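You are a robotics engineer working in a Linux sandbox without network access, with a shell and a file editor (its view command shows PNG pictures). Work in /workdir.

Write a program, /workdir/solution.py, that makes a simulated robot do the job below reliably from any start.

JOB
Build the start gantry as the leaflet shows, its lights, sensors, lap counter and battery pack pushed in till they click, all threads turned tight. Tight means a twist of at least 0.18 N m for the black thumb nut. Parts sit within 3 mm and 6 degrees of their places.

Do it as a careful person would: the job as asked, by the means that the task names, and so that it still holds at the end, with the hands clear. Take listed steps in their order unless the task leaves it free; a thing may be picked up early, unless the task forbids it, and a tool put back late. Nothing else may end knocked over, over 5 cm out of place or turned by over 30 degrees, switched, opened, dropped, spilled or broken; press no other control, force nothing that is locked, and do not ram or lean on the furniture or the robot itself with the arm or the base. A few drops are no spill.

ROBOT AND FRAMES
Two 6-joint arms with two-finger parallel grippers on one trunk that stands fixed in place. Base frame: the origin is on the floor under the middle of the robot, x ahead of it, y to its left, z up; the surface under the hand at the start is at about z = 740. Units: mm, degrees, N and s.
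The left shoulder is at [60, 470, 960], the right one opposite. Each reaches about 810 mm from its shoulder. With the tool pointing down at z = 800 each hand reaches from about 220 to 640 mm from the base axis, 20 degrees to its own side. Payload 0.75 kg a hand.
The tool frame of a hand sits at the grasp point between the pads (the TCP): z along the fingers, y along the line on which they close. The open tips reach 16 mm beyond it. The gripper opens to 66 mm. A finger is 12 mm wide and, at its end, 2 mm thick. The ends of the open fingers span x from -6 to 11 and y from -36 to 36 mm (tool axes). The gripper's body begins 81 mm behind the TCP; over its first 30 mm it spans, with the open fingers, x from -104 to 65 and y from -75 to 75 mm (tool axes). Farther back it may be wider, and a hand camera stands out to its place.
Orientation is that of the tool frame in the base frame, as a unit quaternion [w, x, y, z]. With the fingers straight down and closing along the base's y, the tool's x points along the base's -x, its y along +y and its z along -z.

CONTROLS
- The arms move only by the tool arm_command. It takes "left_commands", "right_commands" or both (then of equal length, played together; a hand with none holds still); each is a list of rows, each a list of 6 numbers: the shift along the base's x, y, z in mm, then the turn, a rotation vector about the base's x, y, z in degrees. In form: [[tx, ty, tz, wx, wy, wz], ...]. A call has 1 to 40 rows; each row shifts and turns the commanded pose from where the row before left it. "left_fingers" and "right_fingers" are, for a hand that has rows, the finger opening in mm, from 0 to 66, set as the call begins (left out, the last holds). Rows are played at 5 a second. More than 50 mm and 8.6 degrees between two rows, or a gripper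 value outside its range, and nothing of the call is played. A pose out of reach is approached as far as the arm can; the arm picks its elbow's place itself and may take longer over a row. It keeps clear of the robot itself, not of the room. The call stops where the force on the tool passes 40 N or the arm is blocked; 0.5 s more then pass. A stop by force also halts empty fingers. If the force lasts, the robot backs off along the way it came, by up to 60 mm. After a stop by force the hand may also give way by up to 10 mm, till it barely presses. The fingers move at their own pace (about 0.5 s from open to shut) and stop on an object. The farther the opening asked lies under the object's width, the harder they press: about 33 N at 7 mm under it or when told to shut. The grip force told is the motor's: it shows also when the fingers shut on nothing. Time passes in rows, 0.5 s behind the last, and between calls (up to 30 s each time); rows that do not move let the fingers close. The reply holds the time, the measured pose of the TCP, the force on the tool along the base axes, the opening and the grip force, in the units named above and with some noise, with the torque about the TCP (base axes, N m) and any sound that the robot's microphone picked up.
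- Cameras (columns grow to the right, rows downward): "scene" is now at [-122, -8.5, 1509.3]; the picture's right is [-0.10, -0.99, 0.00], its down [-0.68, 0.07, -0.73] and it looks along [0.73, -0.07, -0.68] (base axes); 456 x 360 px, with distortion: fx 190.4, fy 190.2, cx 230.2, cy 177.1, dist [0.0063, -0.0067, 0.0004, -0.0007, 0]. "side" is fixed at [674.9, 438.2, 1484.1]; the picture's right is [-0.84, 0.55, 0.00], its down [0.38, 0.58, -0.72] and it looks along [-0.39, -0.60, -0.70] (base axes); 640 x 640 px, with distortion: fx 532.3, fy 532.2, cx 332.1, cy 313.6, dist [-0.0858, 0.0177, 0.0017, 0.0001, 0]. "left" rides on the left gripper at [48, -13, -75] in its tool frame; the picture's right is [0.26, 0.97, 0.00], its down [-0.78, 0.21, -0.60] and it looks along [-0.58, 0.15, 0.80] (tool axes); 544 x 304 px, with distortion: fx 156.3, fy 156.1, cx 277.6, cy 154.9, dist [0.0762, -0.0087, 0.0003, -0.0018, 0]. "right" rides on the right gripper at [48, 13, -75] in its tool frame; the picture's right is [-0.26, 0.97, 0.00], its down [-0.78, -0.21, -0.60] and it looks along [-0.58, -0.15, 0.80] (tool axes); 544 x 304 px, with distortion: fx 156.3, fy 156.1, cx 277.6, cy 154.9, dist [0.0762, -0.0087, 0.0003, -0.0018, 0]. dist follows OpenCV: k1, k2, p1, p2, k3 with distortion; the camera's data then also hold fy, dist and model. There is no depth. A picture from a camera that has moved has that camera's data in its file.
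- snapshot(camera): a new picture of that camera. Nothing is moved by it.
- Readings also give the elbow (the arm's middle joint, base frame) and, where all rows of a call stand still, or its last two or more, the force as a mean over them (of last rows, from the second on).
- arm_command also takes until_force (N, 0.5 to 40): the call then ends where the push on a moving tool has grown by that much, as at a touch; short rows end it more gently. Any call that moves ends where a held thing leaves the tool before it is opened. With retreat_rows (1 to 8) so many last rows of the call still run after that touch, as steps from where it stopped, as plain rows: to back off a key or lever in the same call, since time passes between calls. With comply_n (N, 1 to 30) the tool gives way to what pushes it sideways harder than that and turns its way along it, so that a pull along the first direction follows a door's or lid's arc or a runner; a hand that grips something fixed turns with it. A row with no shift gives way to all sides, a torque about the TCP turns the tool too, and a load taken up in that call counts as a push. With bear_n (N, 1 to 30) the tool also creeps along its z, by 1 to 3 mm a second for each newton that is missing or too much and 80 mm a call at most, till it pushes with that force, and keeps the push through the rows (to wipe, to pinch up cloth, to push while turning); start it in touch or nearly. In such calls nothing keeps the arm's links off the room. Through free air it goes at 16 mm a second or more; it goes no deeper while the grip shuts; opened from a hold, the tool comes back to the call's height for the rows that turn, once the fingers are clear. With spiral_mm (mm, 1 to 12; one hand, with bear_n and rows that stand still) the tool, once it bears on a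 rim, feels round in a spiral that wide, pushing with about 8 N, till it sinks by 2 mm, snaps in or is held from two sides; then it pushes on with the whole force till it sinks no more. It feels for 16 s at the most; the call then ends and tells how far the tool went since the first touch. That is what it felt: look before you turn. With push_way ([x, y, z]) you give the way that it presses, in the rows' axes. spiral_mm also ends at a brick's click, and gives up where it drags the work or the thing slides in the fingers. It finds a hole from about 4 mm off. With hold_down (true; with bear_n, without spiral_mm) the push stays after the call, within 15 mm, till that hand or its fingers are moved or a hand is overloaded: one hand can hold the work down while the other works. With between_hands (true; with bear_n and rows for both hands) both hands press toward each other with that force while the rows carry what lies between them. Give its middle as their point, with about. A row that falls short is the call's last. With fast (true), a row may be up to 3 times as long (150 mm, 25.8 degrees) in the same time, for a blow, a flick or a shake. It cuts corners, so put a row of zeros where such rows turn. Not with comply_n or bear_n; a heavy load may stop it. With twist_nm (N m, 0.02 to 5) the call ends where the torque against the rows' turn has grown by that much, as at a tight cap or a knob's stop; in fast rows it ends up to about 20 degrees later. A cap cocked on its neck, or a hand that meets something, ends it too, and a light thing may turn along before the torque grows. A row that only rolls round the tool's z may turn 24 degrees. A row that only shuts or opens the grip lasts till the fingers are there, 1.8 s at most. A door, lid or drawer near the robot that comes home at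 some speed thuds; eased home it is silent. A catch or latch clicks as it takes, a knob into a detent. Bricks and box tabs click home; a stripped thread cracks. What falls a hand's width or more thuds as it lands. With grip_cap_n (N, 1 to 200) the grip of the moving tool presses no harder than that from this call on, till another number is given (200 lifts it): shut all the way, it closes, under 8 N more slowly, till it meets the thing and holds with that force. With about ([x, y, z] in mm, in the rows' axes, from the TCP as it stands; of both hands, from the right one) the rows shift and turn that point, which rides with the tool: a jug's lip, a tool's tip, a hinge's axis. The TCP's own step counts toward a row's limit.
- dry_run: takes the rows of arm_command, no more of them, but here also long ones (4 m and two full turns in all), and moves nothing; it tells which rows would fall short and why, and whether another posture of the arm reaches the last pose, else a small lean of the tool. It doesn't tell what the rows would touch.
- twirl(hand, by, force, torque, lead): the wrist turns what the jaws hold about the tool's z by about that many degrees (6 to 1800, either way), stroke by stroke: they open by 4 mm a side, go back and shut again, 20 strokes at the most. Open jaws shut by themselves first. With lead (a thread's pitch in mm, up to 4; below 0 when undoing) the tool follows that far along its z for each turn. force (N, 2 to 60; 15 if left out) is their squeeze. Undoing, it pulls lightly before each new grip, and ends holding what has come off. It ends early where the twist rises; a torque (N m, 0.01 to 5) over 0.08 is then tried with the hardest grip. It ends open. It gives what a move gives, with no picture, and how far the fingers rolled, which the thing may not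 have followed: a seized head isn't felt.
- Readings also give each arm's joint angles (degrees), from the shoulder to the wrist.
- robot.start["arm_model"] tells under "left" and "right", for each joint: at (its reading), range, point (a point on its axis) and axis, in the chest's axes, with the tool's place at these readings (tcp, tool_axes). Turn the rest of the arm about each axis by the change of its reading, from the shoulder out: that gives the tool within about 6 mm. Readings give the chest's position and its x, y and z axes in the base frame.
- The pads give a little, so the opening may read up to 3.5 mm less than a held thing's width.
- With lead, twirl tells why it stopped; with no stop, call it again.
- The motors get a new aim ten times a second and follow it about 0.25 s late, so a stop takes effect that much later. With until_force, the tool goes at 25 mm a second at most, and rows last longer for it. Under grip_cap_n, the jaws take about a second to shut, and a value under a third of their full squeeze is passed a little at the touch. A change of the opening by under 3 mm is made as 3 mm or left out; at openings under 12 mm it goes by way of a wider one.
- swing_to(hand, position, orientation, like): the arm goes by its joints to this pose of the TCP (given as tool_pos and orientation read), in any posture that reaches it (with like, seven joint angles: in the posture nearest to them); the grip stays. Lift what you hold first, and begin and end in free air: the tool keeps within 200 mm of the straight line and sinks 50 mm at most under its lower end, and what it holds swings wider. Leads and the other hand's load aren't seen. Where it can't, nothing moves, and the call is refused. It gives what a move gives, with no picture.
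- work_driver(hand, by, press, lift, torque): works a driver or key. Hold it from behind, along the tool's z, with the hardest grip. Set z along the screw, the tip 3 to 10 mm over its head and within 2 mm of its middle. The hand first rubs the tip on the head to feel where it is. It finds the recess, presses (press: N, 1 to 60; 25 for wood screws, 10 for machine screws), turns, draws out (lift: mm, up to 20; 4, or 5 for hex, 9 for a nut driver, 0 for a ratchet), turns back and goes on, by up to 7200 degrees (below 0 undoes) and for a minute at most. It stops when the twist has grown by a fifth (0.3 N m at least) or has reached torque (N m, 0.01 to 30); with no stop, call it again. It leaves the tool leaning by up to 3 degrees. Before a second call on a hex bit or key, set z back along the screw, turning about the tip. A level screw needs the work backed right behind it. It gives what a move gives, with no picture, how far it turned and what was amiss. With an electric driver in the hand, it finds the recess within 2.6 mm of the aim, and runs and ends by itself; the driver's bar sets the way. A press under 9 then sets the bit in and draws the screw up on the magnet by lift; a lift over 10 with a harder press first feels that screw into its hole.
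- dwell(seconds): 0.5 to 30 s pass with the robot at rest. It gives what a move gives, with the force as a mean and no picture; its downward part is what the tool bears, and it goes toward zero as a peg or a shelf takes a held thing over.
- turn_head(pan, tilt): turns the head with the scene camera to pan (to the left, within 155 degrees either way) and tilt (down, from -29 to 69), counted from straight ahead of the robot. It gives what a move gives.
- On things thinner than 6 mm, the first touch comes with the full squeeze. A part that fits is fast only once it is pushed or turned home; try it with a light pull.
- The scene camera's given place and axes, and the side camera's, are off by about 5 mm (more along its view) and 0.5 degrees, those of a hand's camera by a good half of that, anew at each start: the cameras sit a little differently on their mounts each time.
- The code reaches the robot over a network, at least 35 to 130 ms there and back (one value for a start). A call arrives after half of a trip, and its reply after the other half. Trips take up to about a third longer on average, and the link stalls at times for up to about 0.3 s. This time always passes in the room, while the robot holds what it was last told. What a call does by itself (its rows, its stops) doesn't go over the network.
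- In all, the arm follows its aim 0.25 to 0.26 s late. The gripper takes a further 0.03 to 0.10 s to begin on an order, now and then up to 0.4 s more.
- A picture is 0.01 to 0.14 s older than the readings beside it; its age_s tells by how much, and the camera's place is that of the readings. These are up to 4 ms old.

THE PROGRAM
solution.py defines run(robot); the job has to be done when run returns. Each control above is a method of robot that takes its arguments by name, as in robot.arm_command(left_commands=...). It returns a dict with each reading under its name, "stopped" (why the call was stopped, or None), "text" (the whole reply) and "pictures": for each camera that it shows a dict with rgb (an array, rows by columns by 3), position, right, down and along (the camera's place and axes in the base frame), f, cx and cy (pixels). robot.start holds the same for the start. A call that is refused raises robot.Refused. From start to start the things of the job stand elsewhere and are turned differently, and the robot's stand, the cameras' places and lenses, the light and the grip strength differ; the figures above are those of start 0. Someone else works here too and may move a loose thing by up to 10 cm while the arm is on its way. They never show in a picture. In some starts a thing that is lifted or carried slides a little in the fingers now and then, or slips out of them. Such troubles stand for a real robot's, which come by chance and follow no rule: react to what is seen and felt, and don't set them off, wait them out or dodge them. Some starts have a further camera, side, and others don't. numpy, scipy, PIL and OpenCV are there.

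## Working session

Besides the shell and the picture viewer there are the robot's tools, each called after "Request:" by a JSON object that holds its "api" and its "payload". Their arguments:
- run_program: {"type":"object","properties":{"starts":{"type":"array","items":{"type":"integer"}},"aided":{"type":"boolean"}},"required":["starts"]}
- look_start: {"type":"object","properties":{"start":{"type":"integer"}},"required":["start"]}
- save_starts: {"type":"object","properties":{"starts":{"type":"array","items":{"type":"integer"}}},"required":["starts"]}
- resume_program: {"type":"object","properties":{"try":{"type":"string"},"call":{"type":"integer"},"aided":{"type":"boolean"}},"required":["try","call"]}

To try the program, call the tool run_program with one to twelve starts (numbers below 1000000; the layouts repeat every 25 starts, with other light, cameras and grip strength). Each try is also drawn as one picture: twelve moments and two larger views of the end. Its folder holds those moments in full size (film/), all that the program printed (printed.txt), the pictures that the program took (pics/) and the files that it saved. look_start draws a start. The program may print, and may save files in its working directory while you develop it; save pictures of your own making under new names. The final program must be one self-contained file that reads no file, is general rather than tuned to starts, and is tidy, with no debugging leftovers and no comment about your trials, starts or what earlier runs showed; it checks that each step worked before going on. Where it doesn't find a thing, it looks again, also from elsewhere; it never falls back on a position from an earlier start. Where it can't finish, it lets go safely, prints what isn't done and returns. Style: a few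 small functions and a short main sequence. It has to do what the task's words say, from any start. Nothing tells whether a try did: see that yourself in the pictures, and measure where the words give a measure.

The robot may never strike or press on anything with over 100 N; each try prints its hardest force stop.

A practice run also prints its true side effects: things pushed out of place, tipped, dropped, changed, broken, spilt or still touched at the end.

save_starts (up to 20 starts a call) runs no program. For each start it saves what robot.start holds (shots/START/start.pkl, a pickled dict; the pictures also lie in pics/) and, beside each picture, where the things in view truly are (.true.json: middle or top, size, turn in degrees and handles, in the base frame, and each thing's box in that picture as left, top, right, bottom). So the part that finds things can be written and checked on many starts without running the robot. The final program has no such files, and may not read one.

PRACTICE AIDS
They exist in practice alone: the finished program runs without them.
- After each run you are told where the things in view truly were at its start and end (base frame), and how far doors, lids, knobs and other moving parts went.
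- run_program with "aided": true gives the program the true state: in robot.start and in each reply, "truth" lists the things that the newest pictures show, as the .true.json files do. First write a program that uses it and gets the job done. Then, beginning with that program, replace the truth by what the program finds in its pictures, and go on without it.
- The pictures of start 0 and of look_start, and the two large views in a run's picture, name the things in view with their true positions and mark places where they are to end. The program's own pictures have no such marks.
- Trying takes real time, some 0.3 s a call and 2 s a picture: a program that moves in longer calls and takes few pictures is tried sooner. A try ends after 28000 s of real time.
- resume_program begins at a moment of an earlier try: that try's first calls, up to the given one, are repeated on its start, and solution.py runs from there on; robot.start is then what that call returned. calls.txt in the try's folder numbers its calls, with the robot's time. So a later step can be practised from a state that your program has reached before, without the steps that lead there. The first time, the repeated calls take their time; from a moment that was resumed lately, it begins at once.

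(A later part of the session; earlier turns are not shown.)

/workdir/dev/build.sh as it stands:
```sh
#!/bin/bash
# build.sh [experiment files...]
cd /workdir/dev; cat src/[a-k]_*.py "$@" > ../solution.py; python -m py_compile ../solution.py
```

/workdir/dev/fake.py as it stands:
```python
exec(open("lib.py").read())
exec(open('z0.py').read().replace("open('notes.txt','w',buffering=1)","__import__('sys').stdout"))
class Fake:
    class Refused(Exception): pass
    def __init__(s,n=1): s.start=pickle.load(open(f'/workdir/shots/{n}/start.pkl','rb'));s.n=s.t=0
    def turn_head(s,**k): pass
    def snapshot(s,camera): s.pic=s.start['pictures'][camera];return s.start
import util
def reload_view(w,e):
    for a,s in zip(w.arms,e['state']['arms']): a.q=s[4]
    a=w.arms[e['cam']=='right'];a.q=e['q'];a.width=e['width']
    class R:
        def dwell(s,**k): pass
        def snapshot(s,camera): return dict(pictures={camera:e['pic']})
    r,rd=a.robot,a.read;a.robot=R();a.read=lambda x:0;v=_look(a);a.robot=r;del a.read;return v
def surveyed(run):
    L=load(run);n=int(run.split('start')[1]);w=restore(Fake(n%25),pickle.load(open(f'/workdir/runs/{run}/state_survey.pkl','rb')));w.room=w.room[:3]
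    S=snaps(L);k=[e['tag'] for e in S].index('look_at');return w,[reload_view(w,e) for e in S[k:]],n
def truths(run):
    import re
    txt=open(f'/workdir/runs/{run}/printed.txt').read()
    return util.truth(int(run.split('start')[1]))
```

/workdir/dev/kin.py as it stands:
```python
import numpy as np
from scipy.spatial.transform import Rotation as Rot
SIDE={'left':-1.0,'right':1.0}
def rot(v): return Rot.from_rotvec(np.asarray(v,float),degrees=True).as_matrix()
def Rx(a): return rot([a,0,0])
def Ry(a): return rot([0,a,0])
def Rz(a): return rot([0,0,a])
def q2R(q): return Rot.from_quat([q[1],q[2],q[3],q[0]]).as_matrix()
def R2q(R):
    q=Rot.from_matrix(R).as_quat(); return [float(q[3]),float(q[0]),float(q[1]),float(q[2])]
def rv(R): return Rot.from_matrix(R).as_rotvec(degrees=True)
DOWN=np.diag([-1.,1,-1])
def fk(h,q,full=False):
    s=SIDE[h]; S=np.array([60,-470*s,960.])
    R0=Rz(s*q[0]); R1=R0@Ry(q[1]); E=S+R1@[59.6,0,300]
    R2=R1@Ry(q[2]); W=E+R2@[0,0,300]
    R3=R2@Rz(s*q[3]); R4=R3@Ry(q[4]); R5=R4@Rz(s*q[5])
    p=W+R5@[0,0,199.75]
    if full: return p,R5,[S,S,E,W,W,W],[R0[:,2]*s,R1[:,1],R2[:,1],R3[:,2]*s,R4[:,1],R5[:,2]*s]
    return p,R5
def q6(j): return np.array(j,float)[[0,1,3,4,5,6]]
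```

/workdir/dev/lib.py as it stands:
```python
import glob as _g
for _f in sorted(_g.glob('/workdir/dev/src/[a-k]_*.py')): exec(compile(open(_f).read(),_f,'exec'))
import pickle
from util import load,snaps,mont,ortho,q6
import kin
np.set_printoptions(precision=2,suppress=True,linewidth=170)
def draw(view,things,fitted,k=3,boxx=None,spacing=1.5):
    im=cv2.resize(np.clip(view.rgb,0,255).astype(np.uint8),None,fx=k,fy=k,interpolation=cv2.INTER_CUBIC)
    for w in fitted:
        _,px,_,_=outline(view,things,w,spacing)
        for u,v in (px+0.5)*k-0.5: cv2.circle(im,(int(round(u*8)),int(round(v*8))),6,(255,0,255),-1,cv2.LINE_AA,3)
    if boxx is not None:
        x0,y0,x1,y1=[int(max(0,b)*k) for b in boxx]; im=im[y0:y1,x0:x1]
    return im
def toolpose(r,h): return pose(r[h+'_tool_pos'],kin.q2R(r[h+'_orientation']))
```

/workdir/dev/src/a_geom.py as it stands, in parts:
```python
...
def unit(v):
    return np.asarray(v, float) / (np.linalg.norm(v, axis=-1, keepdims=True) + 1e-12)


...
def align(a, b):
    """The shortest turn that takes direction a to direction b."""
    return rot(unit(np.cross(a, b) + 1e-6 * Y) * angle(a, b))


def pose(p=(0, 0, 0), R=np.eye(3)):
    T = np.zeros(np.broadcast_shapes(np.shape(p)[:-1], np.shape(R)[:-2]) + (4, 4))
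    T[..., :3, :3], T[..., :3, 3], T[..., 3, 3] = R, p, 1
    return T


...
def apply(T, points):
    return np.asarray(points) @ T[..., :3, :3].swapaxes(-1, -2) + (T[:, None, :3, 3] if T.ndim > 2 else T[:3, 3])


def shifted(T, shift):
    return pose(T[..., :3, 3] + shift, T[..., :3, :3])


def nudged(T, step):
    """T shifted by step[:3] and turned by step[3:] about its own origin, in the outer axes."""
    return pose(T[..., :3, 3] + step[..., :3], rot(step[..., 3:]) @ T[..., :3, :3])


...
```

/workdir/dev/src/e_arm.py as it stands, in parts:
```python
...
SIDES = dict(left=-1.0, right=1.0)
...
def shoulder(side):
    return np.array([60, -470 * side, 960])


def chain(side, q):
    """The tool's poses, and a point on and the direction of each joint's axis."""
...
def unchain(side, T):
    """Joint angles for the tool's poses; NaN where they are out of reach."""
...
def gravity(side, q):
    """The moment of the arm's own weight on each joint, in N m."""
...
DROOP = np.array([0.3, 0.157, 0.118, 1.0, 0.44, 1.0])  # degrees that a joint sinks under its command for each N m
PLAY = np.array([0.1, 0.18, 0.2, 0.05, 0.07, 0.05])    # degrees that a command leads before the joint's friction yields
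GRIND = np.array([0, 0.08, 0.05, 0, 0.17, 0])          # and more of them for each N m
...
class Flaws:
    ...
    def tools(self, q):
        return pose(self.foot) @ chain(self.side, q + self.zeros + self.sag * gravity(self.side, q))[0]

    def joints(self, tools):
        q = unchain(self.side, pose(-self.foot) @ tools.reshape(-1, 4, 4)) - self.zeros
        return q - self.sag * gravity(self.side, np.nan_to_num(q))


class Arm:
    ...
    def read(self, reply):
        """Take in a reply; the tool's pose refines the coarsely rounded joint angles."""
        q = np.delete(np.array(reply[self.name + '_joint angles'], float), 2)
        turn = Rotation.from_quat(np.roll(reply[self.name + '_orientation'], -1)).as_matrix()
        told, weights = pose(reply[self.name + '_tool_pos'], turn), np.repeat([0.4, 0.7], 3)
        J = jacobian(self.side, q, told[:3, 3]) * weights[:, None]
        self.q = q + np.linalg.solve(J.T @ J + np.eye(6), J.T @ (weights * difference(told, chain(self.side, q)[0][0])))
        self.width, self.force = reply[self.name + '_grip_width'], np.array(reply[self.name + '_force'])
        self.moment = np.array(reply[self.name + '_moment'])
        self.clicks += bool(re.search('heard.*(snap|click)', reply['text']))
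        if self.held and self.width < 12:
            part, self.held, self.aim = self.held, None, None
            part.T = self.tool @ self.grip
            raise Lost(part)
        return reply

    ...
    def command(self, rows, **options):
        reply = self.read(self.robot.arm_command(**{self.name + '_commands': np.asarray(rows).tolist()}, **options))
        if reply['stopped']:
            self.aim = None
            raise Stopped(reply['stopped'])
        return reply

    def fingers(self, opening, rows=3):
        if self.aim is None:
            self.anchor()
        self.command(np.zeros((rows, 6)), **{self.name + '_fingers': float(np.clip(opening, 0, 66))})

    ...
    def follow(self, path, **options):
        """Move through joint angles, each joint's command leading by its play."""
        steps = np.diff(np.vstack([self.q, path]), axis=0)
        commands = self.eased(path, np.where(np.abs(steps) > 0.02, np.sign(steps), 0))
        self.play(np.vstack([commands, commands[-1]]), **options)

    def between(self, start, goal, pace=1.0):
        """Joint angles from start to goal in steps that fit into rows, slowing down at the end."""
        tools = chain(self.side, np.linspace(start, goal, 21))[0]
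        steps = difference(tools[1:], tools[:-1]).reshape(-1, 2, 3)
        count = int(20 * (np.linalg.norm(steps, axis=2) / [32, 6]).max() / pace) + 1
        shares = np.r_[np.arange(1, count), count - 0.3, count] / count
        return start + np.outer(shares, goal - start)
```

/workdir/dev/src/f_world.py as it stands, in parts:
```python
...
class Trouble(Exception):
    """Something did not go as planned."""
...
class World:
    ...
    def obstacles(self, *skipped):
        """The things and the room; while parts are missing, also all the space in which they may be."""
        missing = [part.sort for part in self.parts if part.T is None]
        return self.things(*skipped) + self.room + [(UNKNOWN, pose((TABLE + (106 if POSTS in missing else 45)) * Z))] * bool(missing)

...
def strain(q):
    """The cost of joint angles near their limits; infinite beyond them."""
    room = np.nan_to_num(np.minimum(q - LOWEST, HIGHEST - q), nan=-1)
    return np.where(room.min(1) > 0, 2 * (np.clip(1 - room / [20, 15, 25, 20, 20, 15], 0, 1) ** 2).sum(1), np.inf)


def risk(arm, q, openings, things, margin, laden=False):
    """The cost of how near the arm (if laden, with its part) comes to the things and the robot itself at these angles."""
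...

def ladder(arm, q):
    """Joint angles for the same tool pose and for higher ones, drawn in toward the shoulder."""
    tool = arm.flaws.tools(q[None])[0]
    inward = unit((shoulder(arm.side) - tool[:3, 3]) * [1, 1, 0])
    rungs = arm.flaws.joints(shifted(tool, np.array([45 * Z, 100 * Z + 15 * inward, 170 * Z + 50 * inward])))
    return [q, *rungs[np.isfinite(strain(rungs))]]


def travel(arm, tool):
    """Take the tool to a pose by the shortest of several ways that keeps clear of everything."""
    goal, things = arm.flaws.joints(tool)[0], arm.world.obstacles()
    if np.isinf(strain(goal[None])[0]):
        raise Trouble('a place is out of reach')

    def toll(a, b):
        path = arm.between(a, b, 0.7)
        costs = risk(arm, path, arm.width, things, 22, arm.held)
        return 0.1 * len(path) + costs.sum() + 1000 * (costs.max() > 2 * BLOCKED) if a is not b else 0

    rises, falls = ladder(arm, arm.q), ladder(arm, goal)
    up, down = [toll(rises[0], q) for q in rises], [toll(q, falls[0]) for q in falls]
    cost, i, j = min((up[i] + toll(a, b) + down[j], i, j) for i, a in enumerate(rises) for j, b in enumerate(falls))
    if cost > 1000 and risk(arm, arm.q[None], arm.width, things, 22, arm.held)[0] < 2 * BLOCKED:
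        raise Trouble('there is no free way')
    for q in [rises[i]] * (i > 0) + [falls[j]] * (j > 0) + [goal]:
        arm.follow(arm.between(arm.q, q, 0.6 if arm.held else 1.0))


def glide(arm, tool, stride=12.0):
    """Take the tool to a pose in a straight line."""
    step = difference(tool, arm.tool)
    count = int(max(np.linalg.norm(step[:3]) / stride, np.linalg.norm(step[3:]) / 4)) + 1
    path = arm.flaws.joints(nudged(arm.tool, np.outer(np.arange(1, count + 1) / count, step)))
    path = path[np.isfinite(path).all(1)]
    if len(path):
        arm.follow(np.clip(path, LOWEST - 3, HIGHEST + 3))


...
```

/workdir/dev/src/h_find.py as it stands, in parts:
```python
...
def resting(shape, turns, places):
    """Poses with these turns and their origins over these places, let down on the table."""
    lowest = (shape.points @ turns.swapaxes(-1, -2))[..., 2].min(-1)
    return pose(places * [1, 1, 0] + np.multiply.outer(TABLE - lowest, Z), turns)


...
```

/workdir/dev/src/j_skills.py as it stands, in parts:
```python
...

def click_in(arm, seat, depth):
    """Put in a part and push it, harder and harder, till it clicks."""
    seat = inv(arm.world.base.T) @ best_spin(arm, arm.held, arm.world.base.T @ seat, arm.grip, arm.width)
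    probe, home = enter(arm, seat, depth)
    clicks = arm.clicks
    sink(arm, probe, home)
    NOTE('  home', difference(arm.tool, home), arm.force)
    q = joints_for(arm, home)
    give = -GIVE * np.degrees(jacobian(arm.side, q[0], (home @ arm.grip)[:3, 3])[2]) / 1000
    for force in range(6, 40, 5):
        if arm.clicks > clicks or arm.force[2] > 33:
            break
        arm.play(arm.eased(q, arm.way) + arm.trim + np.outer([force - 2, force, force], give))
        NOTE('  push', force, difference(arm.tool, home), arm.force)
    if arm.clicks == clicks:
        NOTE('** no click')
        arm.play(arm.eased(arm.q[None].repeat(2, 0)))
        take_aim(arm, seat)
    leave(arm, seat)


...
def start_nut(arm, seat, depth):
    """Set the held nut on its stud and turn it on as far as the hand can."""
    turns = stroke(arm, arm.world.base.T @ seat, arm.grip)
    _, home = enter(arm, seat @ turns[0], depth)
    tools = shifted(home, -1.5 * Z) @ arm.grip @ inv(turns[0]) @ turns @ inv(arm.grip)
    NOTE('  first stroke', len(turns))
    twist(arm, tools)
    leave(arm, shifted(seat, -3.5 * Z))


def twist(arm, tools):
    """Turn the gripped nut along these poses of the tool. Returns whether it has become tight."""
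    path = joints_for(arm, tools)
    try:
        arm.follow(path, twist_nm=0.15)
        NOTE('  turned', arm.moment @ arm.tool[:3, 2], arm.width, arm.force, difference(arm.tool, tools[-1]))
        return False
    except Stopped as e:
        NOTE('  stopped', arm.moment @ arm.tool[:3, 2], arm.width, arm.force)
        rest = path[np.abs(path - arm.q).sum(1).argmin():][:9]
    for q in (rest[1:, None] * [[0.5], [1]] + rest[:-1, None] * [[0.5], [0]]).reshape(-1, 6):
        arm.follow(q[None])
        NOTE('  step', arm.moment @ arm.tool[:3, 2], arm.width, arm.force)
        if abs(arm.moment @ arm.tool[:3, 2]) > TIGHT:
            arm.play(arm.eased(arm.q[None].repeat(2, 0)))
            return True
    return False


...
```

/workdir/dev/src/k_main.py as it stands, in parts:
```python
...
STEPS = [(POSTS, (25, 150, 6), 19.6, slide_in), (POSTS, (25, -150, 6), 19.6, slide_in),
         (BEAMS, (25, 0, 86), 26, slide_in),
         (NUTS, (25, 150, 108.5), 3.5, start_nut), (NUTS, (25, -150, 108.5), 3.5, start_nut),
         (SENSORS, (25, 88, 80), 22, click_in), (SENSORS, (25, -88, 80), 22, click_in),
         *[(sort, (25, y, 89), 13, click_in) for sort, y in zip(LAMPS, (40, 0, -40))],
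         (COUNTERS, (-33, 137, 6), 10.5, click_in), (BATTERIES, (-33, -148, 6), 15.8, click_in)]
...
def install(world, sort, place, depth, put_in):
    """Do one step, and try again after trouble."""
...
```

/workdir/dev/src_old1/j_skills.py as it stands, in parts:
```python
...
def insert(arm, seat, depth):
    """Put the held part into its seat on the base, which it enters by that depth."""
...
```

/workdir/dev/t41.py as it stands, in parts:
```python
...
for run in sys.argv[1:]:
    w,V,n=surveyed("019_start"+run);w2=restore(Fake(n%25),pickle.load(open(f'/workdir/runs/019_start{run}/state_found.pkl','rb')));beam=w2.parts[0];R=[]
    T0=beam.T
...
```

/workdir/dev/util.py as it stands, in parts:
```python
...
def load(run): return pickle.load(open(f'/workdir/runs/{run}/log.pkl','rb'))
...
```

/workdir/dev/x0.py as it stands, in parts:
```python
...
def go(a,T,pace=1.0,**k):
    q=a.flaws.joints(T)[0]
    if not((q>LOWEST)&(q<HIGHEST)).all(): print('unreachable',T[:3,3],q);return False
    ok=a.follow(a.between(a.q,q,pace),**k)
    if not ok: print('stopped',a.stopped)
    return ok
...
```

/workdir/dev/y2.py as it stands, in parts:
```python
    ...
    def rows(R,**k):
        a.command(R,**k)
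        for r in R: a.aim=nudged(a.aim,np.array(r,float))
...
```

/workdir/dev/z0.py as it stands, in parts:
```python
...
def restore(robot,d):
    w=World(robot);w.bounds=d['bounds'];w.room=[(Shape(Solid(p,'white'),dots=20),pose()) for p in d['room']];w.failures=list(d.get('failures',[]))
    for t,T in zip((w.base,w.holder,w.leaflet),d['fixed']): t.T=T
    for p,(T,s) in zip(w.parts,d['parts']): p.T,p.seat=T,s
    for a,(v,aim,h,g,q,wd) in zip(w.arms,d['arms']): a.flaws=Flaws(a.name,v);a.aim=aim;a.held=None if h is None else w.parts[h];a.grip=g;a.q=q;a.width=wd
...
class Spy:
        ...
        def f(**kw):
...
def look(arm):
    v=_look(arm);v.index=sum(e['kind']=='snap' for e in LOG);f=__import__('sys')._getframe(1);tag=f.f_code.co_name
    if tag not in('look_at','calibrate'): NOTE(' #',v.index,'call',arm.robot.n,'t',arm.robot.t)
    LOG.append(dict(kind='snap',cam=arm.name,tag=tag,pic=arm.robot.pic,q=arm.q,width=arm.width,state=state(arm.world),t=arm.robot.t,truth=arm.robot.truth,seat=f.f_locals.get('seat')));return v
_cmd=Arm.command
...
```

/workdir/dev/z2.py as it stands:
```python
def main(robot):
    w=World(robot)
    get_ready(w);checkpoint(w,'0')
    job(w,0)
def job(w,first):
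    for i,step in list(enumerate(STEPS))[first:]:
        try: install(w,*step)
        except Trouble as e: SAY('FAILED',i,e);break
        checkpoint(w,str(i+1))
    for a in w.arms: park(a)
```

```bash
cd /workdir/dev; cat > dry.py <<'E'
"""dry.py RUN... : runs the job on a kinematic stand-in, with vision stubbed"""
exec(open("fake.py").read())
import sys
class Dry:
    class Refused(Exception): pass
    def __init__(s,d):
        s.aim={n:a[1] for n,a in zip(SIDES,d['arms'])};s.q={n:a[4] for n,a in zip(SIDES,d['arms'])};s.wd={n:66 for n in SIDES};s.n=s.t=0;s.turned=0;s.m=0
        for n in SIDES:
            if s.aim[n] is None: s.aim[n]=chain(SIDES[n],s.q[n])[0][0]
        s.start=s.reply()
    def reply(s,text='',stopped=None):
        o=dict(text=text,stopped=stopped,t=s.t)
        for n,side in SIDES.items():
            q=s.q[n];T=chain(side,q)[0][0]
            o.update({n+'_joint angles':np.insert(q,2,0),n+'_orientation':np.roll(Rotation.from_matrix(T[:3,:3]).as_quat(),1),n+'_tool_pos':T[:3,3],n+'_grip_width':s.wd[n],n+'_force':[0,0,0],n+'_moment':[0,0,s.m]})
        return o
    def dwell(s,seconds): s.t+=3;s.n+=2;return s.reply()
    def go(s,n):
        side=SIDES[n];q=unchain(side,s.aim[n][None]);assert np.isfinite(q).all(),'unreachable'
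        for _ in range(1): q=q+DROOP*gravity(side,q)
        band=PLAY+GRIND*np.abs(gravity(side,q))[0];q=np.clip(s.q[n],q[0]-band,q[0]+band)
        if np.abs(q-s.q[n]).max()>30: print('!! jump',s.q[n],q)
        s.q[n]=q
    def swing_to(s,hand,position,orientation):
        s.aim[hand]=pose(position,Rotation.from_quat(np.roll(orientation,-1)).as_matrix());s.go(hand);return s.reply()
    def arm_command(s,**k):
        n='left' if 'left_commands' in k else 'right';rows=np.array(k[n+'_commands']);s.n+=1;s.t+=0.8+0.2*len(rows);by=[f.name for f in traceback.extract_stack()];a=W.arms[n=='right']
        assert len(rows)<=40 and np.linalg.norm(rows[:,:3],axis=1).max()<=50 and np.linalg.norm(rows[:,3:],axis=1).max()<=8.6
        if n+'_fingers' in k:
            s.wd[n]=k[n+'_fingers'] or (25 if 'tighten' in by else sys._getframe(len(by)-1-by.index('pick')).f_locals['width']-1);s.m=0
        worst=0
        for r in rows:
            s.aim[n]=nudged(s.aim[n],r);s.go(n)
            if 'travel' in by: worst=max(worst,risk(a,s.q[n][None],s.wd[n],W.obstacles(),3,a.held)[0])
            if 'twist' in by:
                s.turned+=abs(r[5])
                if s.turned>2200 and 'twist_nm' in k: s.aim[n]=chain(SIDES[n],s.q[n])[0][0];s.turned=0;s.m=0.3;return s.reply(stopped='twist')
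        if worst>1: print('!! touch in travel %.1f'%worst,by[-7:-4])
        return s.reply('heard: snap' if 'click_in' in by and by[-4:-1][0]=='click_in' else '')
class V:
    camera=pose();fingers=[]
    def explain(s,x): pass
def look(arm): arm.read(arm.robot.dwell(0.5));return V()
def fit(*a,**k): return pose(),0.9
def match(shape,poses,*a): return np.ones(len(poses)),np.ones(len(poses))
def polish(world,part,T,views): return T,0.9
verbose='-v' in sys.argv
def NOTE(*a):
    if verbose or a[0] in('plan','tighten','  first stroke','pick') or a[0].startswith('**'):
        print(*[('%.1f'%x if isinstance(x,(float,np.floating)) else np.round(x).astype(int).tolist() if isinstance(x,np.ndarray) else x) for x in (a if verbose else a[:5] if a[0]=='pick' else (a[0][0],a[2])+a[5:] if a[0]=='plan' else a)],end='\n' if verbose else '; ')
for run in [r for r in sys.argv[1:] if r!='-v']:
    d=pickle.load(open(f'/workdir/runs/{run}/state_0.pkl' if '_' in run else f'/workdir/runs/019_start{run}/state_found.pkl','rb'));R=Dry(d);W=restore(R,d);W.room=W.room[:3];t0=time.process_time()
    for p in W.parts:
        if p.T is None: p.T=resting(p.shape,align(p.sort.rests[0][0],Z),np.array([350,330,0]))
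    for step in STEPS:
        try: install(W,*step)
        except Trouble as e: print('FAILED',e);break
        print()
    print(run,'t %.0f calls %d cpu %.0f'%(R.t,R.n,time.process_time()-t0))
E
python dry.py 104 2>&1 | tail -40
```

```text
p 0.3 None; pick post left lean 14.7; p 0.2 None; 
p 3.6 [339, 23, 740]; pick post left lean 15.8; p 3.5 [339, 23, 740]; p 0.3 None; pick post right lean 15.0; p 0.1 None; 
p 1.3 None; pick beam right lean 15.1; p 0.1 None; 
p 1.1 None; pick thumb nut left lean 15.1; p 0.2 None;   first stroke 15; tighten left 0.0 38; 
p 5.7 [291, 35, 740]; pick thumb nut left lean 15.0; p 3.5 [291, 35, 740]; p 1.2 None; pick thumb nut right lean 15.0; p 0.1 None;   first stroke 38; tighten right 0.0 38; 
p 3.3 None; pick lane sensor right lean 29.9; p 1.3 None; ** no click; 
p 3.5 None; pick lane sensor right lean 29.9; p 1.2 None; ** no click; 
p 9.0 [313, -109, 753]; pick red light right lean 10.9; p 6.9 [313, -109, 753]; p 3.1 None; pick red light right lean 19.0; p 1.9 None; ** no click; 
p 2.9 None; ** TROUBLE there is no free way; p 2.9 None; pick yellow light right lean 33.9; p 1.2 None; ** no click; 
p 0.3 None; !! touch in travel 9.0 ['approach', 'travel', 'follow']
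pick green light right lean 7.2; p 0.1 None; ** no click; 
p 10.4 [291, -1, 740]; !! touch in travel 9.2 ['approach', 'travel', 'follow']
pick lap counter right lean 29.4; p 8.5 [291, -1, 740]; p 0.4 None; pick lap counter left lean 15.0; p 0.2 None; ** no click; 
p 8.3 [274, -92, 749]; pick battery pack right lean 15.0; p 6.9 [274, -92, 749]; p 3.7 None; pick battery pack right lean 45.0; p 0.6 None; ** no click; 
104 t 1435 calls 600 cpu 85
```

```bash
cd /workdir/dev; python - <<'E'
s=open('dry.py').read()
s=s.replace("by[-4:-1][0]=='click_in'","by[-5]=='click_in'")
s=s.replace("""            if 'travel' in by: worst=max(worst,risk(a,s.q[n][None],s.wd[n],W.obstacles(),3,a.held)[0])""",
"""            if 'travel' in by:
                c=risk(a,s.q[n][None],s.wd[n],W.obstacles(),3,a.held)[0]
                if c>worst: worst=c;wq=s.q[n]""")
s=s.replace("print('!! touch in travel %.1f'%worst,by[-7:-4])","""print('!! touch in travel %.1f'%worst,wq.round(),[(T[:3,3].round(),risk(a,wq[None],s.wd[n],[(sh,T)],3,a.held)[0].round(1)) for sh,T in W.obstacles() if risk(a,wq[None],s.wd[n],[(sh,T)],3,a.held)[0]>0.5][:2])""")
open('dry.py','w').write(s)
E
(python dry.py 104 100 > /tmp/d1.txt 2>&1 &) ; python dry.py 103 107 2>&1 | cut -c1-330; cat /tmp/d1.txt | grep -E "!!|\*\*|FAIL|cpu" | cut -c1-330
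```

```text
p 0.7 None; pick post left lean 29.7; p 0.4 None; 
p 4.3 [325, 1, 740]; pick post left lean 14.7; p 3.5 [325, 1, 740]; p 0.3 None; pick post right lean 15.0; p 0.2 None; 
p 2.7 None; pick beam right lean 30.1; p 1.6 None; 
p 1.7 None; pick thumb nut left lean 30.0; p 0.3 None;   first stroke 7; tighten left 20.0 13; 
p 5.7 [325, -35, 740]; pick thumb nut left lean 15.0; p 3.5 [325, -35, 740]; p 1.2 None; pick thumb nut right lean 0.0; p 0.3 None;   first stroke 38; tighten right 0.0 38; 
p 2.7 None; pick lane sensor right lean 34.1; p 1.6 None; 
p 3.5 None; pick lane sensor right lean 29.7; p 1.2 None; 
p 3.3 None; pick red light right lean 19.0; p 1.9 None; 
p 3.6 None; pick yellow light right lean 18.8; p 1.9 None; 
p 3.4 None; pick green light right lean 33.7; p 1.2 None; 
p 12.0 [407, 7, 767]; pick lap counter right lean 30.1; p 9.3 [407, 7, 767]; p 2.6 None; pick lap counter left lean 45.0; p 0.7 None; 
p 4.3 None; pick battery pack right lean 45.0; p 1.5 None; 
103 t 1427 calls 610 cpu 67
p 0.3 None; pick post left lean 15.1; p 0.2 None; 
p 3.6 [284, -14, 740]; pick post left lean 15.0; p 3.5 [284, -14, 740]; p 0.3 None; pick post right lean 15.0; p 0.2 None; 
p 30.8 None; ** TROUBLE there is no free way; p 30.8 None; ** TROUBLE there is no free way; p 30.8 None; ** TROUBLE there is no free way; p 30.8 None; ** TROUBLE there is no free way; p 30.8 None; ** TROUBLE there is no free way; p 30.8 None; ** TROUBLE there is no free way; p 30.8 None; ** TROUBLE there is no free way; p 30.8 N
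107 t 171 calls 86 cpu 11
```

```bash
sleep 45; cat /tmp/d1.txt | grep -E "!!|\*\*|FAIL|cpu" | cut -c1-330; cd /workdir/dev; python - <<'E'
exec(open("fake.py").read())
w=restore(Fake(7),pickle.load(open('/workdir/runs/019_start107/state_found.pkl','rb')));w.room=w.room[:3]
for p in w.parts: print(p.sort.name,None if p.T is None else (apply(p.T,p.shape.middle).round(),p.T[:3,2].round(2),p.T[:3,0].round(2)))
print(w.base.T[:3,3],w.holder.T[:3,3],w.leaflet.T[:3,3],[a.flaws.foot for a in w.arms],w.bounds)
E
```

```text
beam (array([227.,   8., 748.]), array([0.01, 0.  , 1.  ]), array([ 1.  , -0.09, -0.01]))
lap counter (array([ 422., -301.,  749.]), array([ 0.97,  0.21, -0.11]), array([0.11, 0.04, 0.99]))
battery pack (array([ 368., -502.,  748.]), array([-0.64, -0.77, -0.  ]), array([ 0., -0., -1.]))
red light (array([ 202., -317.,  752.]), array([ 0.39,  0.92, -0.07]), array([0.03, 0.07, 1.  ]))
yellow light (array([ 205., -366.,  752.]), array([-0.31, -0.95, -0.07]), array([-0.02, -0.06,  1.  ]))
green light (array([ 328., -453.,  752.]), array([-0.92,  0.39, -0.07]), array([-0.07,  0.03,  1.  ]))
lane sensor (array([ 443., -421.,  750.]), array([0.62, 0.79, 0.  ]), array([-0., -0.,  1.]))
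lane sensor (array([ 267., -202.,  750.]), array([-0.94,  0.35,  0.  ]), array([ 0., -0.,  1.]))
post (array([496.,  89., 793.]), array([-0., -0.,  1.]), array([0.1 , 0.99, 0.  ]))
post (array([415., 272., 793.]), array([-0.  ,  0.01,  1.  ]), array([-0.55,  0.83, -0.01]))
thumb nut (array([328., 135., 747.]), array([0., 0., 1.]), array([-0.3 , -0.95,  0.  ]))
thumb nut (array([340., 233., 747.]), array([-0.,  0.,  1.]), array([-0.46,  0.89, -0.  ]))
[384.97 -78.54 740.  ] [ 325.7  -354.57  739.86] [ 488.64 -307.92  741.47] [array([ -0.01, -14.66,  -0.39]), array([  0.8 , -14.26,  -1.4 ])] [[ 220. -650.  740.]
 [ 680.  350.  740.]]
```

```bash
cd /workdir; ls shots/7/pics; python -c "
import cv2,numpy as np
a=cv2.imread('shots/7/pics/000_scene.png');a=cv2.resize(a[100:330,60:400],None,fx=3,fy=3,interpolation=cv2.INTER_CUBIC);cv2.imwrite('v/a.png',a)"
```

```text
000_left.json
000_left.png
000_left.true.json
000_right.json
000_right.png
000_right.true.json
000_scene.json
000_scene.png
000_scene.true.json
000_side.json
000_side.png
000_side.true.json
```

View /workdir/v/a.png

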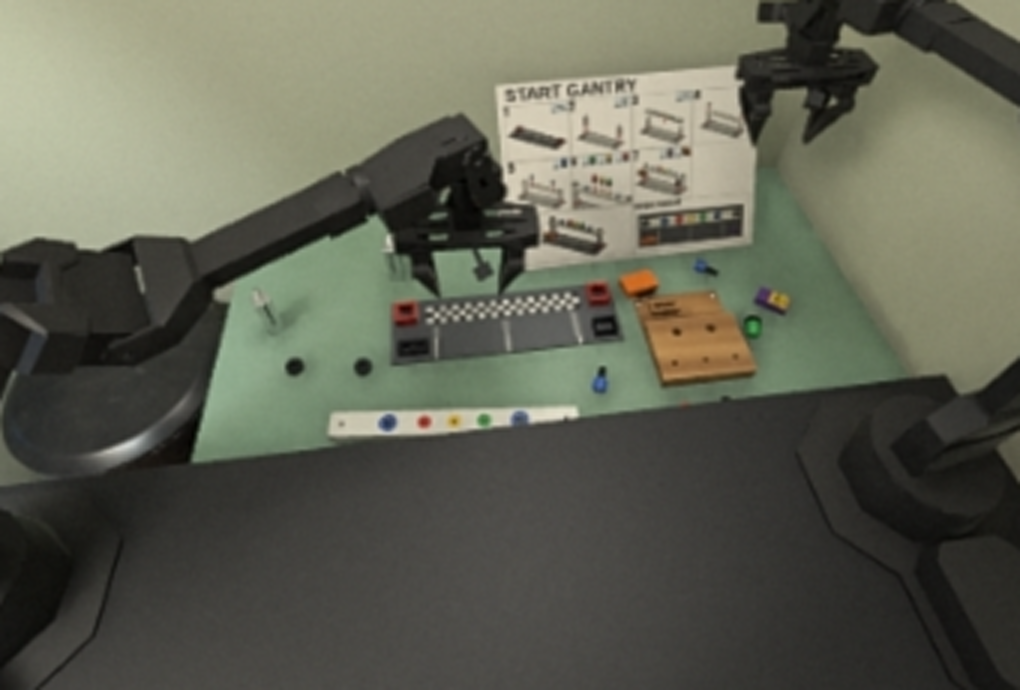

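```bash
sleep 20; cat /tmp/d1.txt | grep -E "!!|\*\*|FAIL|cpu" | cut -c1-400; ps aux | grep dry | head -3
```

```text
104 t 1344 calls 535 cpu 87
100 t 1504 calls 644 cpu 70
agent     5616  0.0  0.0   4320  2652 ?        S    10:56   0:00 grep dry
```

```bash
cd /workdir/dev; ls ../runs/020_start104/pics | head -5; python - <<'E'
s=open('src/f_world.py').read()
a=s.index('def ladder(');b=s.index('def glide(')
s=s[:a]+'''def ladder(arm, q):
    """Joint angles for the same tool pose, for higher ones nearer the shoulder, and for the arm drawn in."""
    tool = arm.flaws.tools(q[None])[0]
    inward = unit((shoulder(arm.side) - tool[:3, 3]) * [1, 1, 0])
    rungs = arm.flaws.joints(shifted(tool, np.array([45 * Z, 100 * Z + 15 * inward, 170 * Z + 50 * inward])))
    return [q, *rungs[np.isfinite(strain(rungs))], np.array([q[0], -18, 112, 0, 86, q[5]])]


def travel(arm, tool):
    """Take the tool to a pose by the shortest of several ways that keeps clear of everything."""
    goal, things = arm.flaws.joints(tool)[0], arm.world.obstacles()
    if np.isinf(strain(goal[None])[0]):
        raise Trouble('a place is out of reach')
    limit = 4 + risk(arm, np.array([arm.q, goal]), arm.width, things, 22, arm.held).max()

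    def toll(a, b):
        costs = risk(arm, arm.between(a, b, 0.7), arm.width, things, 22, arm.held)
        return 0.3 + 0.1 * len(costs) + costs.sum() + 1000 * (costs.max() > limit)

    stops, routes = ladder(arm, arm.q) + ladder(arm, goal)[::-1], [(0, [])]
    for j, stop in enumerate(stops[1:], 1):
        routes.append(min((cost + toll(stops[i], stop), route + [j]) for i, (cost, route) in enumerate(routes)))
    cost, route = routes[-1]
    if cost > 1000:
        arm.world.failures.append(tool)
        raise Trouble('there is no free way')
    for j in route:
        arm.follow(arm.between(arm.q, stops[j], 0.6 if arm.held else 1.0))


'''+s[b:]
open('src/f_world.py','w').write(s)
s=open('z0.py').read()
s=s.replace("pic=arm.robot.pic,q=arm.q","pic={k:x for k,x in arm.robot.pic.items() if k!='rgb'},call=arm.robot.n,q=arm.q")
open('z0.py','w').write(s)
E
python -c "
exec(open('lib.py').read())
print(chain(1,np.array([0,-18,112,0,86,0.]))[0][0].round(2))"; head -30 ../runs/020_start104/calls.txt | tail -12; python dry.py 104 | grep -E "!!|\*\*|FAIL|cpu"
```

```text
000_left.json
000_left.png
000_right.json
000_right.png
000_scene.json
[[  -1.      0.     -0.    323.25]
 [   0.      1.      0.   -470.  ]
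 [   0.      0.     -1.   1043.06]
 [   0.      0.      0.      1.  ]]
19 36.4 s dwell
20 36.5 s snapshot
21 39.3 s arm_command
22 44.5 s arm_command
23 45.5 s dwell
24 45.6 s snapshot
25 54.5 s arm_command
26 56.3 s arm_command
27 57.3 s dwell
28 57.4 s snapshot
29 63.3 s arm_command
30 67.5 s arm_command
104 t 1336 calls 529 cpu 84
```

```bash
cd /workdir/dev; ls ../runs/020_start104/pics | sed -n 6,16p | tr '\n' ' '; ls ../runs/020_start104/pics | tail -3; ./build.sh z0.py z2.py
```

```text
000_scene.png 000_side.json 000_side.png 007_scene.json 007_scene.png 011_left.json 011_left.png 015_left.json 015_left.png 020_left.json 020_left.png 299_right.png
308_right.json
308_right.png
```

Request:
{"api": "run_program", "payload": {"starts": [104,103,100,101], "aided": true}}

```text
start 104: the program ran to its end; ended at 1878 s after 800 calls; force stops 0; side effects: none; picture: runs/022_start104/film.png
truly, at the start (base frame, mm): gantry beam middle [260.0, -31.0, 748.0], turned -94.0 degrees; gantry post middle [486.0, 139.0, 793.0], turned -89.0 degrees; gantry post middle [540.0, 220.0, 793.0], turned -67.0 degrees; black thumb nut middle [300.0, 253.0, 747.0], turned 134.0 degrees; black thumb nut middle [528.0, 293.0, 747.0], turned -153.0 degrees; lane sensor middle [325.0, -61.0, 750.0], turned 147.0 degrees; lane sensor middle [418.0, -504.0, 750.0], turned -74.0 degrees; red start light middle [263.0, -508.0, 752.0], turned -170.0 degrees; yellow start light middle [456.0, -438.0, 752.0], turned -43.0 degrees; green start light middle [427.0, -305.0, 766.0], turned 27.0 degrees; lap counter middle [244.0, -326.0, 749.0], turned 57.0 degrees; battery pack middle [294.0, -466.0, 749.0], turned -89.0 degrees; start line base middle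 [435.0, -65.0, 753.0], turned -90.0 degrees; leaflet middle [604.0, -294.0, 873.0], turned -89.0 degrees
truly, at the end (base frame, mm): gantry beam middle [459.0, -63.0, 834.0], turned -89.0 degrees; gantry post middle [458.0, 87.0, 799.0], turned -1.0 degrees; gantry post middle [461.0, -213.0, 799.0], turned -1.0 degrees; black thumb nut middle [461.0, -213.0, 849.0], turned 140.0 degrees; black thumb nut middle [458.0, 87.0, 849.0], turned 80.0 degrees; lane sensor middle [460.0, -151.0, 839.0], turned 152.0 degrees; lane sensor middle [458.0, 25.0, 839.0], turned -164.0 degrees; red start light middle [458.0, -23.0, 851.0], turned -138.0 degrees; yellow start light middle [459.0, -63.0, 851.0], turned 170.0 degrees; green start light middle [459.0, -103.0, 851.0], turned -60.0 degrees; lap counter middle [400.0, 77.0, 771.0], turned -90.0 degrees; battery pack middle [403.0, -211.0, 770.0], turned 91.0 degrees; leaflet middle [604.0, -294.0, 873.0], turned -89.0 degrees
truly, parts that move: pedal bin lid turns from 0 (shut) to 94 (open) degrees: -0 at the start, -0 to -0 on the way, -0 at the end
** TROUBLE stopped in row 3 (left hand): the held thing left the tool; the commanded pose  701.2
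** no click 1753.0

start 103: the program ran to its end; ended at 1808 s after 813 calls; force stops 0; side effects: none; picture: runs/022_start103/film.png
truly, at the start (base frame, mm): gantry beam middle [422.0, 3.0, 748.0], turned -84.0 degrees; gantry post middle [576.0, 206.0, 793.0], turned -109.0 degrees; gantry post middle [486.0, 279.0, 793.0], turned -79.0 degrees; black thumb nut middle [373.0, 210.0, 747.0], turned 112.0 degrees; black thumb nut middle [375.0, 317.0, 747.0], turned 83.0 degrees; lane sensor middle [333.0, -360.0, 750.0], turned 103.0 degrees; lane sensor middle [504.0, -330.0, 763.0], turned -113.0 degrees; red start light middle [439.0, -452.0, 752.0], turned -20.0 degrees; yellow start light middle [361.0, -453.0, 752.0], turned -31.0 degrees; green start light middle [338.0, -228.0, 752.0], turned -155.0 degrees; lap counter middle [596.0, -309.0, 749.0], turned 98.0 degrees; battery pack middle [360.0, -100.0, 749.0], turned -80.0 degrees; start line base middle [535.0, -65.0, 753.0], turned -90.0 degrees; leaflet middle [734.0, -277.0, 873.0], turned -88.0 degrees
truly, at the end (base frame, mm): gantry beam middle [558.0, -70.0, 834.0], turned -91.0 degrees; gantry post middle [556.0, -220.0, 799.0], turned -3.0 degrees; gantry post middle [561.0, 80.0, 799.0], turned -2.0 degrees; black thumb nut middle [561.0, 80.0, 849.0], turned 2.0 degrees; black thumb nut middle [556.0, -220.0, 849.0], turned -112.0 degrees; lane sensor middle [557.0, -158.0, 839.0], turned 158.0 degrees; lane sensor middle [560.0, 18.0, 839.0], turned 160.0 degrees; red start light middle [559.0, -30.0, 851.0], turned 174.0 degrees; yellow start light middle [558.0, -70.0, 851.0], turned -152.0 degrees; green start light middle [558.0, -110.0, 851.0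], turned 172.0 degrees; lap counter middle [503.0, 71.0, 771.0], turned -91.0 degrees; battery pack middle [497.0, -217.0, 770.0], turned 89.0 degrees
truly, parts that move: pedal bin lid turns from 0 (shut) to 94 (open) degrees: -0 at the start, -0 to -0 on the way, -0 at the end
** no click 1723.9

start 100: the program ran to its end; ended at 1722 s after 809 calls; force stops 0; side effects: none; picture: runs/022_start100/film.png
truly, at the start (base frame, mm): gantry beam middle [324.0, -45.0, 748.0], turned -92.0 degrees; gantry post middle [398.0, 12.0, 793.0], turned -108.0 degrees; gantry post middle [487.0, 140.0, 793.0], turned -100.0 degrees; black thumb nut middle [363.0, 184.0, 747.0], turned 1.0 degrees; black thumb nut middle [420.0, 96.0, 747.0], turned -172.0 degrees; lane sensor middle [512.0, -538.0, 750.0], turned 150.0 degrees; lane sensor middle [347.0, -271.0, 750.0], turned 15.0 degrees; red start light middle [401.0, -483.0, 752.0], turned -39.0 degrees; yellow start light middle [288.0, -489.0, 752.0], turned -80.0 degrees; green start light middle [512.0, -477.0, 752.0], turned -106.0 degrees; lap counter middle [456.0, -482.0, 749.0], turned 10.0 degrees; battery pack middle [529.0, -362.0, 749.0], turned 173.0 degrees; leaflet middle [673.0, -361.0, 873.0], turned -87.0 degrees; start line base middle [485.0, -115.0, 753.0], turned -90.0 degrees
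truly, at the end (base frame, mm): gantry beam middle [512.0, -117.0, 834.0], turned -90.0 degrees; gantry post middle [514.0, 33.0, 799.0], turned -92.0 degrees; gantry post middle [511.0, -266.0, 799.0], turned -2.0 degrees; black thumb nut middle [514.0, 33.0, 849.0], turned -103.0 degrees; black thumb nut middle [511.0, -266.0, 849.0], turned 107.0 degrees; lane sensor middle [512.0, -205.0, 839.0], turned -161.0 degrees; lane sensor middle [513.0, -29.0, 839.0], turned 162.0 degrees; red start light middle [512.0, -77.0, 851.0], turned 166.0 degrees; yellow start light middle [512.0, -117.0, 851.0], turned -164.0 degrees; green start light middle [512.0, -157.0, 851.0], turned -168.0 degrees; lap counter middle [456.0, 24.0, 770.0], turned -91.0 degrees; battery pack middle [455.0, -266.0, 782.0], turned 89.0 degrees
** no click 1705.9

start 101: the program ran to its end; ended at 1502 s after 640 calls; force stops 0; side effects: none; picture: runs/022_start101/film.png
truly, at the start (base frame, mm): gantry beam middle [262.0, -22.0, 748.0], turned -85.0 degrees; gantry post middle [401.0, 189.0, 793.0], turned -120.0 degrees; gantry post middle [451.0, 249.0, 793.0], turned -108.0 degrees; black thumb nut middle [395.0, 322.0, 747.0], turned 41.0 degrees; black thumb nut middle [268.0, 300.0, 747.0], turned 126.0 degrees; lane sensor middle [378.0, -431.0, 750.0], turned -69.0 degrees; lane sensor middle [254.0, -433.0, 750.0], turned 68.0 degrees; red start light middle [429.0, -453.0, 752.0], turned 144.0 degrees; yellow start light middle [487.0, -337.0, 752.0], turned 139.0 degrees; green start light middle [267.0, -325.0, 752.0], turned 122.0 degrees; lap counter middle [428.0, -314.0, 769.0], turned -90.0 degrees; battery pack middle [269.0, -245.0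, 749.0], turned -24.0 degrees; start line base middle [435.0, -65.0, 753.0], turned -90.0 degrees; leaflet middle [626.0, -285.0, 873.0], turned -90.0 degrees
truly, at the end (base frame, mm): gantry beam middle [460.0, -65.0, 834.0], turned -90.0 degrees; gantry post middle [460.0, 85.0, 799.0], turned 89.0 degrees; gantry post middle [460.0, -215.0, 799.0], turned 90.0 degrees; black thumb nut middle [460.0, 85.0, 849.0], turned 108.0 degrees; black thumb nut middle [522.0, 1.0, 747.0], turned 126.0 degrees; lane sensor middle [378.0, -431.0, 750.0], turned -69.0 degrees; lane sensor middle [254.0, -433.0, 750.0], turned 68.0 degrees; red start light middle [429.0, -453.0, 752.0], turned 144.0 degrees; yellow start light middle [487.0, -337.0, 752.0], turned 139.0 degrees; green start light middle [267.0, -325.0, 752.0], turned 122.0 degrees; lap counter middle [428.0, -314.0, 769.0], turned -90.0 degrees; battery pack middle [269.0, -245.0, 749.0], turned -24.0 degrees; leaflet middle [626.0, -285.0, 873.0], turned -90.0 degrees
truly, parts that move: pedal bin lid turns from 0 (shut) to 94 (open) degrees: -0 at the start, -0 to -0 on the way, -0 at the end
** TROUBLE the thumb nut is not where it was 793.6
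** TROUBLE a place is out of reach 1130.9
** TROUBLE the base is not where it was 1140.6
** TROUBLE there is no way to bring the thumb nut to its place 1492.7
** TROUBLE there is no way to bring the thumb nut to its place 1492.7
** TROUBLE there is no way to bring the thumb nut to its place 1492.7
** TROUBLE there is no way to bring the thumb nut to its place 1492.7
** TROUBLE there is no way to bring the thumb nut to its place 1492.7
** TROUBLE there is no way to bring the thumb nut to its place 1492.7
** TROUBLE there is no way to bring the thumb nut to its place 1492.7
** TROUBLE there is no way to bring the thumb nut to its place 1492.7
** FAILED 4 there is no way to bring the thumb nut to its place 1492.7
```

```bash
cd /workdir/runs; grep -h -E "CHECK|FAILED" 022_*/notes.txt | cut -c1-80
```

```text
CHECKPOINT 0 call 98 t 182.30 cpu 42
CHECKPOINT 1 call 131 t 263.50 cpu 47
CHECKPOINT 2 call 186 t 380.30 cpu 54
CHECKPOINT 3 call 220 t 443.10 cpu 60
CHECKPOINT 4 call 445 t 861.40 cpu 80
CHECKPOINT 5 call 539 t 1133.30 cpu 92
CHECKPOINT 6 call 570 t 1193.60 cpu 97
CHECKPOINT 7 call 600 t 1253.20 cpu 102
CHECKPOINT 8 call 629 t 1315.20 cpu 107
CHECKPOINT 9 call 660 t 1378.90 cpu 111
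CHECKPOINT 10 call 691 t 1442.40 cpu 117
CHECKPOINT 11 call 753 t 1590.50 cpu 137
CHECKPOINT 12 call 808 t 1713.60 cpu 155
CHECKPOINT 0 call 169 t 437.40 cpu 200
CHECKPOINT 1 call 202 t 531.60 cpu 205
CHECKPOINT 2 call 255 t 640.60 cpu 215
CHECKPOINT 3 call 298 t 721.10 cpu 222
CHECKPOINT 4 call 639 t 1492.70 cpu 293
** FAILED 4 there is no way to bring the thumb nut to its place
CHECKPOINT 0 call 101 t 191.80 cpu 44
CHECKPOINT 1 call 133 t 279.40 cpu 49
CHECKPOINT 2 call 186 t 399.90 cpu 57
CHECKPOINT 3 call 220 t 464.20 cpu 63
CHECKPOINT 4 call 422 t 856.20 cpu 81
CHECKPOINT 5 call 571 t 1246.30 cpu 99
CHECKPOINT 6 call 604 t 1327.20 cpu 105
CHECKPOINT 7 call 634 t 1389.70 cpu 110
CHECKPOINT 8 call 665 t 1455.40 cpu 115
CHECKPOINT 9 call 697 t 1535.90 cpu 121
CHECKPOINT 10 call 725 t 1593.70 cpu 127
CHECKPOINT 11 call 782 t 1731.70 cpu 145
CHECKPOINT 12 call 812 t 1799.20 cpu 151
CHECKPOINT 0 call 98 t 174.80 cpu 39
CHECKPOINT 1 call 131 t 257.60 cpu 44
CHECKPOINT 2 call 187 t 382.80 cpu 53
CHECKPOINT 3 call 220 t 444.40 cpu 59
CHECKPOINT 4 call 379 t 883.80 cpu 74
CHECKPOINT 5 call 528 t 1273.70 cpu 92
CHECKPOINT 6 call 557 t 1342.00 cpu 98
CHECKPOINT 7 call 586 t 1400.20 cpu 104
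CHECKPOINT 8 call 617 t 1465.80 cpu 109
CHECKPOINT 9 call 664 t 1562.80 cpu 120
CHECKPOINT 10 call 693 t 1626.00 cpu 126
CHECKPOINT 11 call 749 t 1760.70 cpu 145
CHECKPOINT 12 call 798 t 1868.40 cpu 162
```

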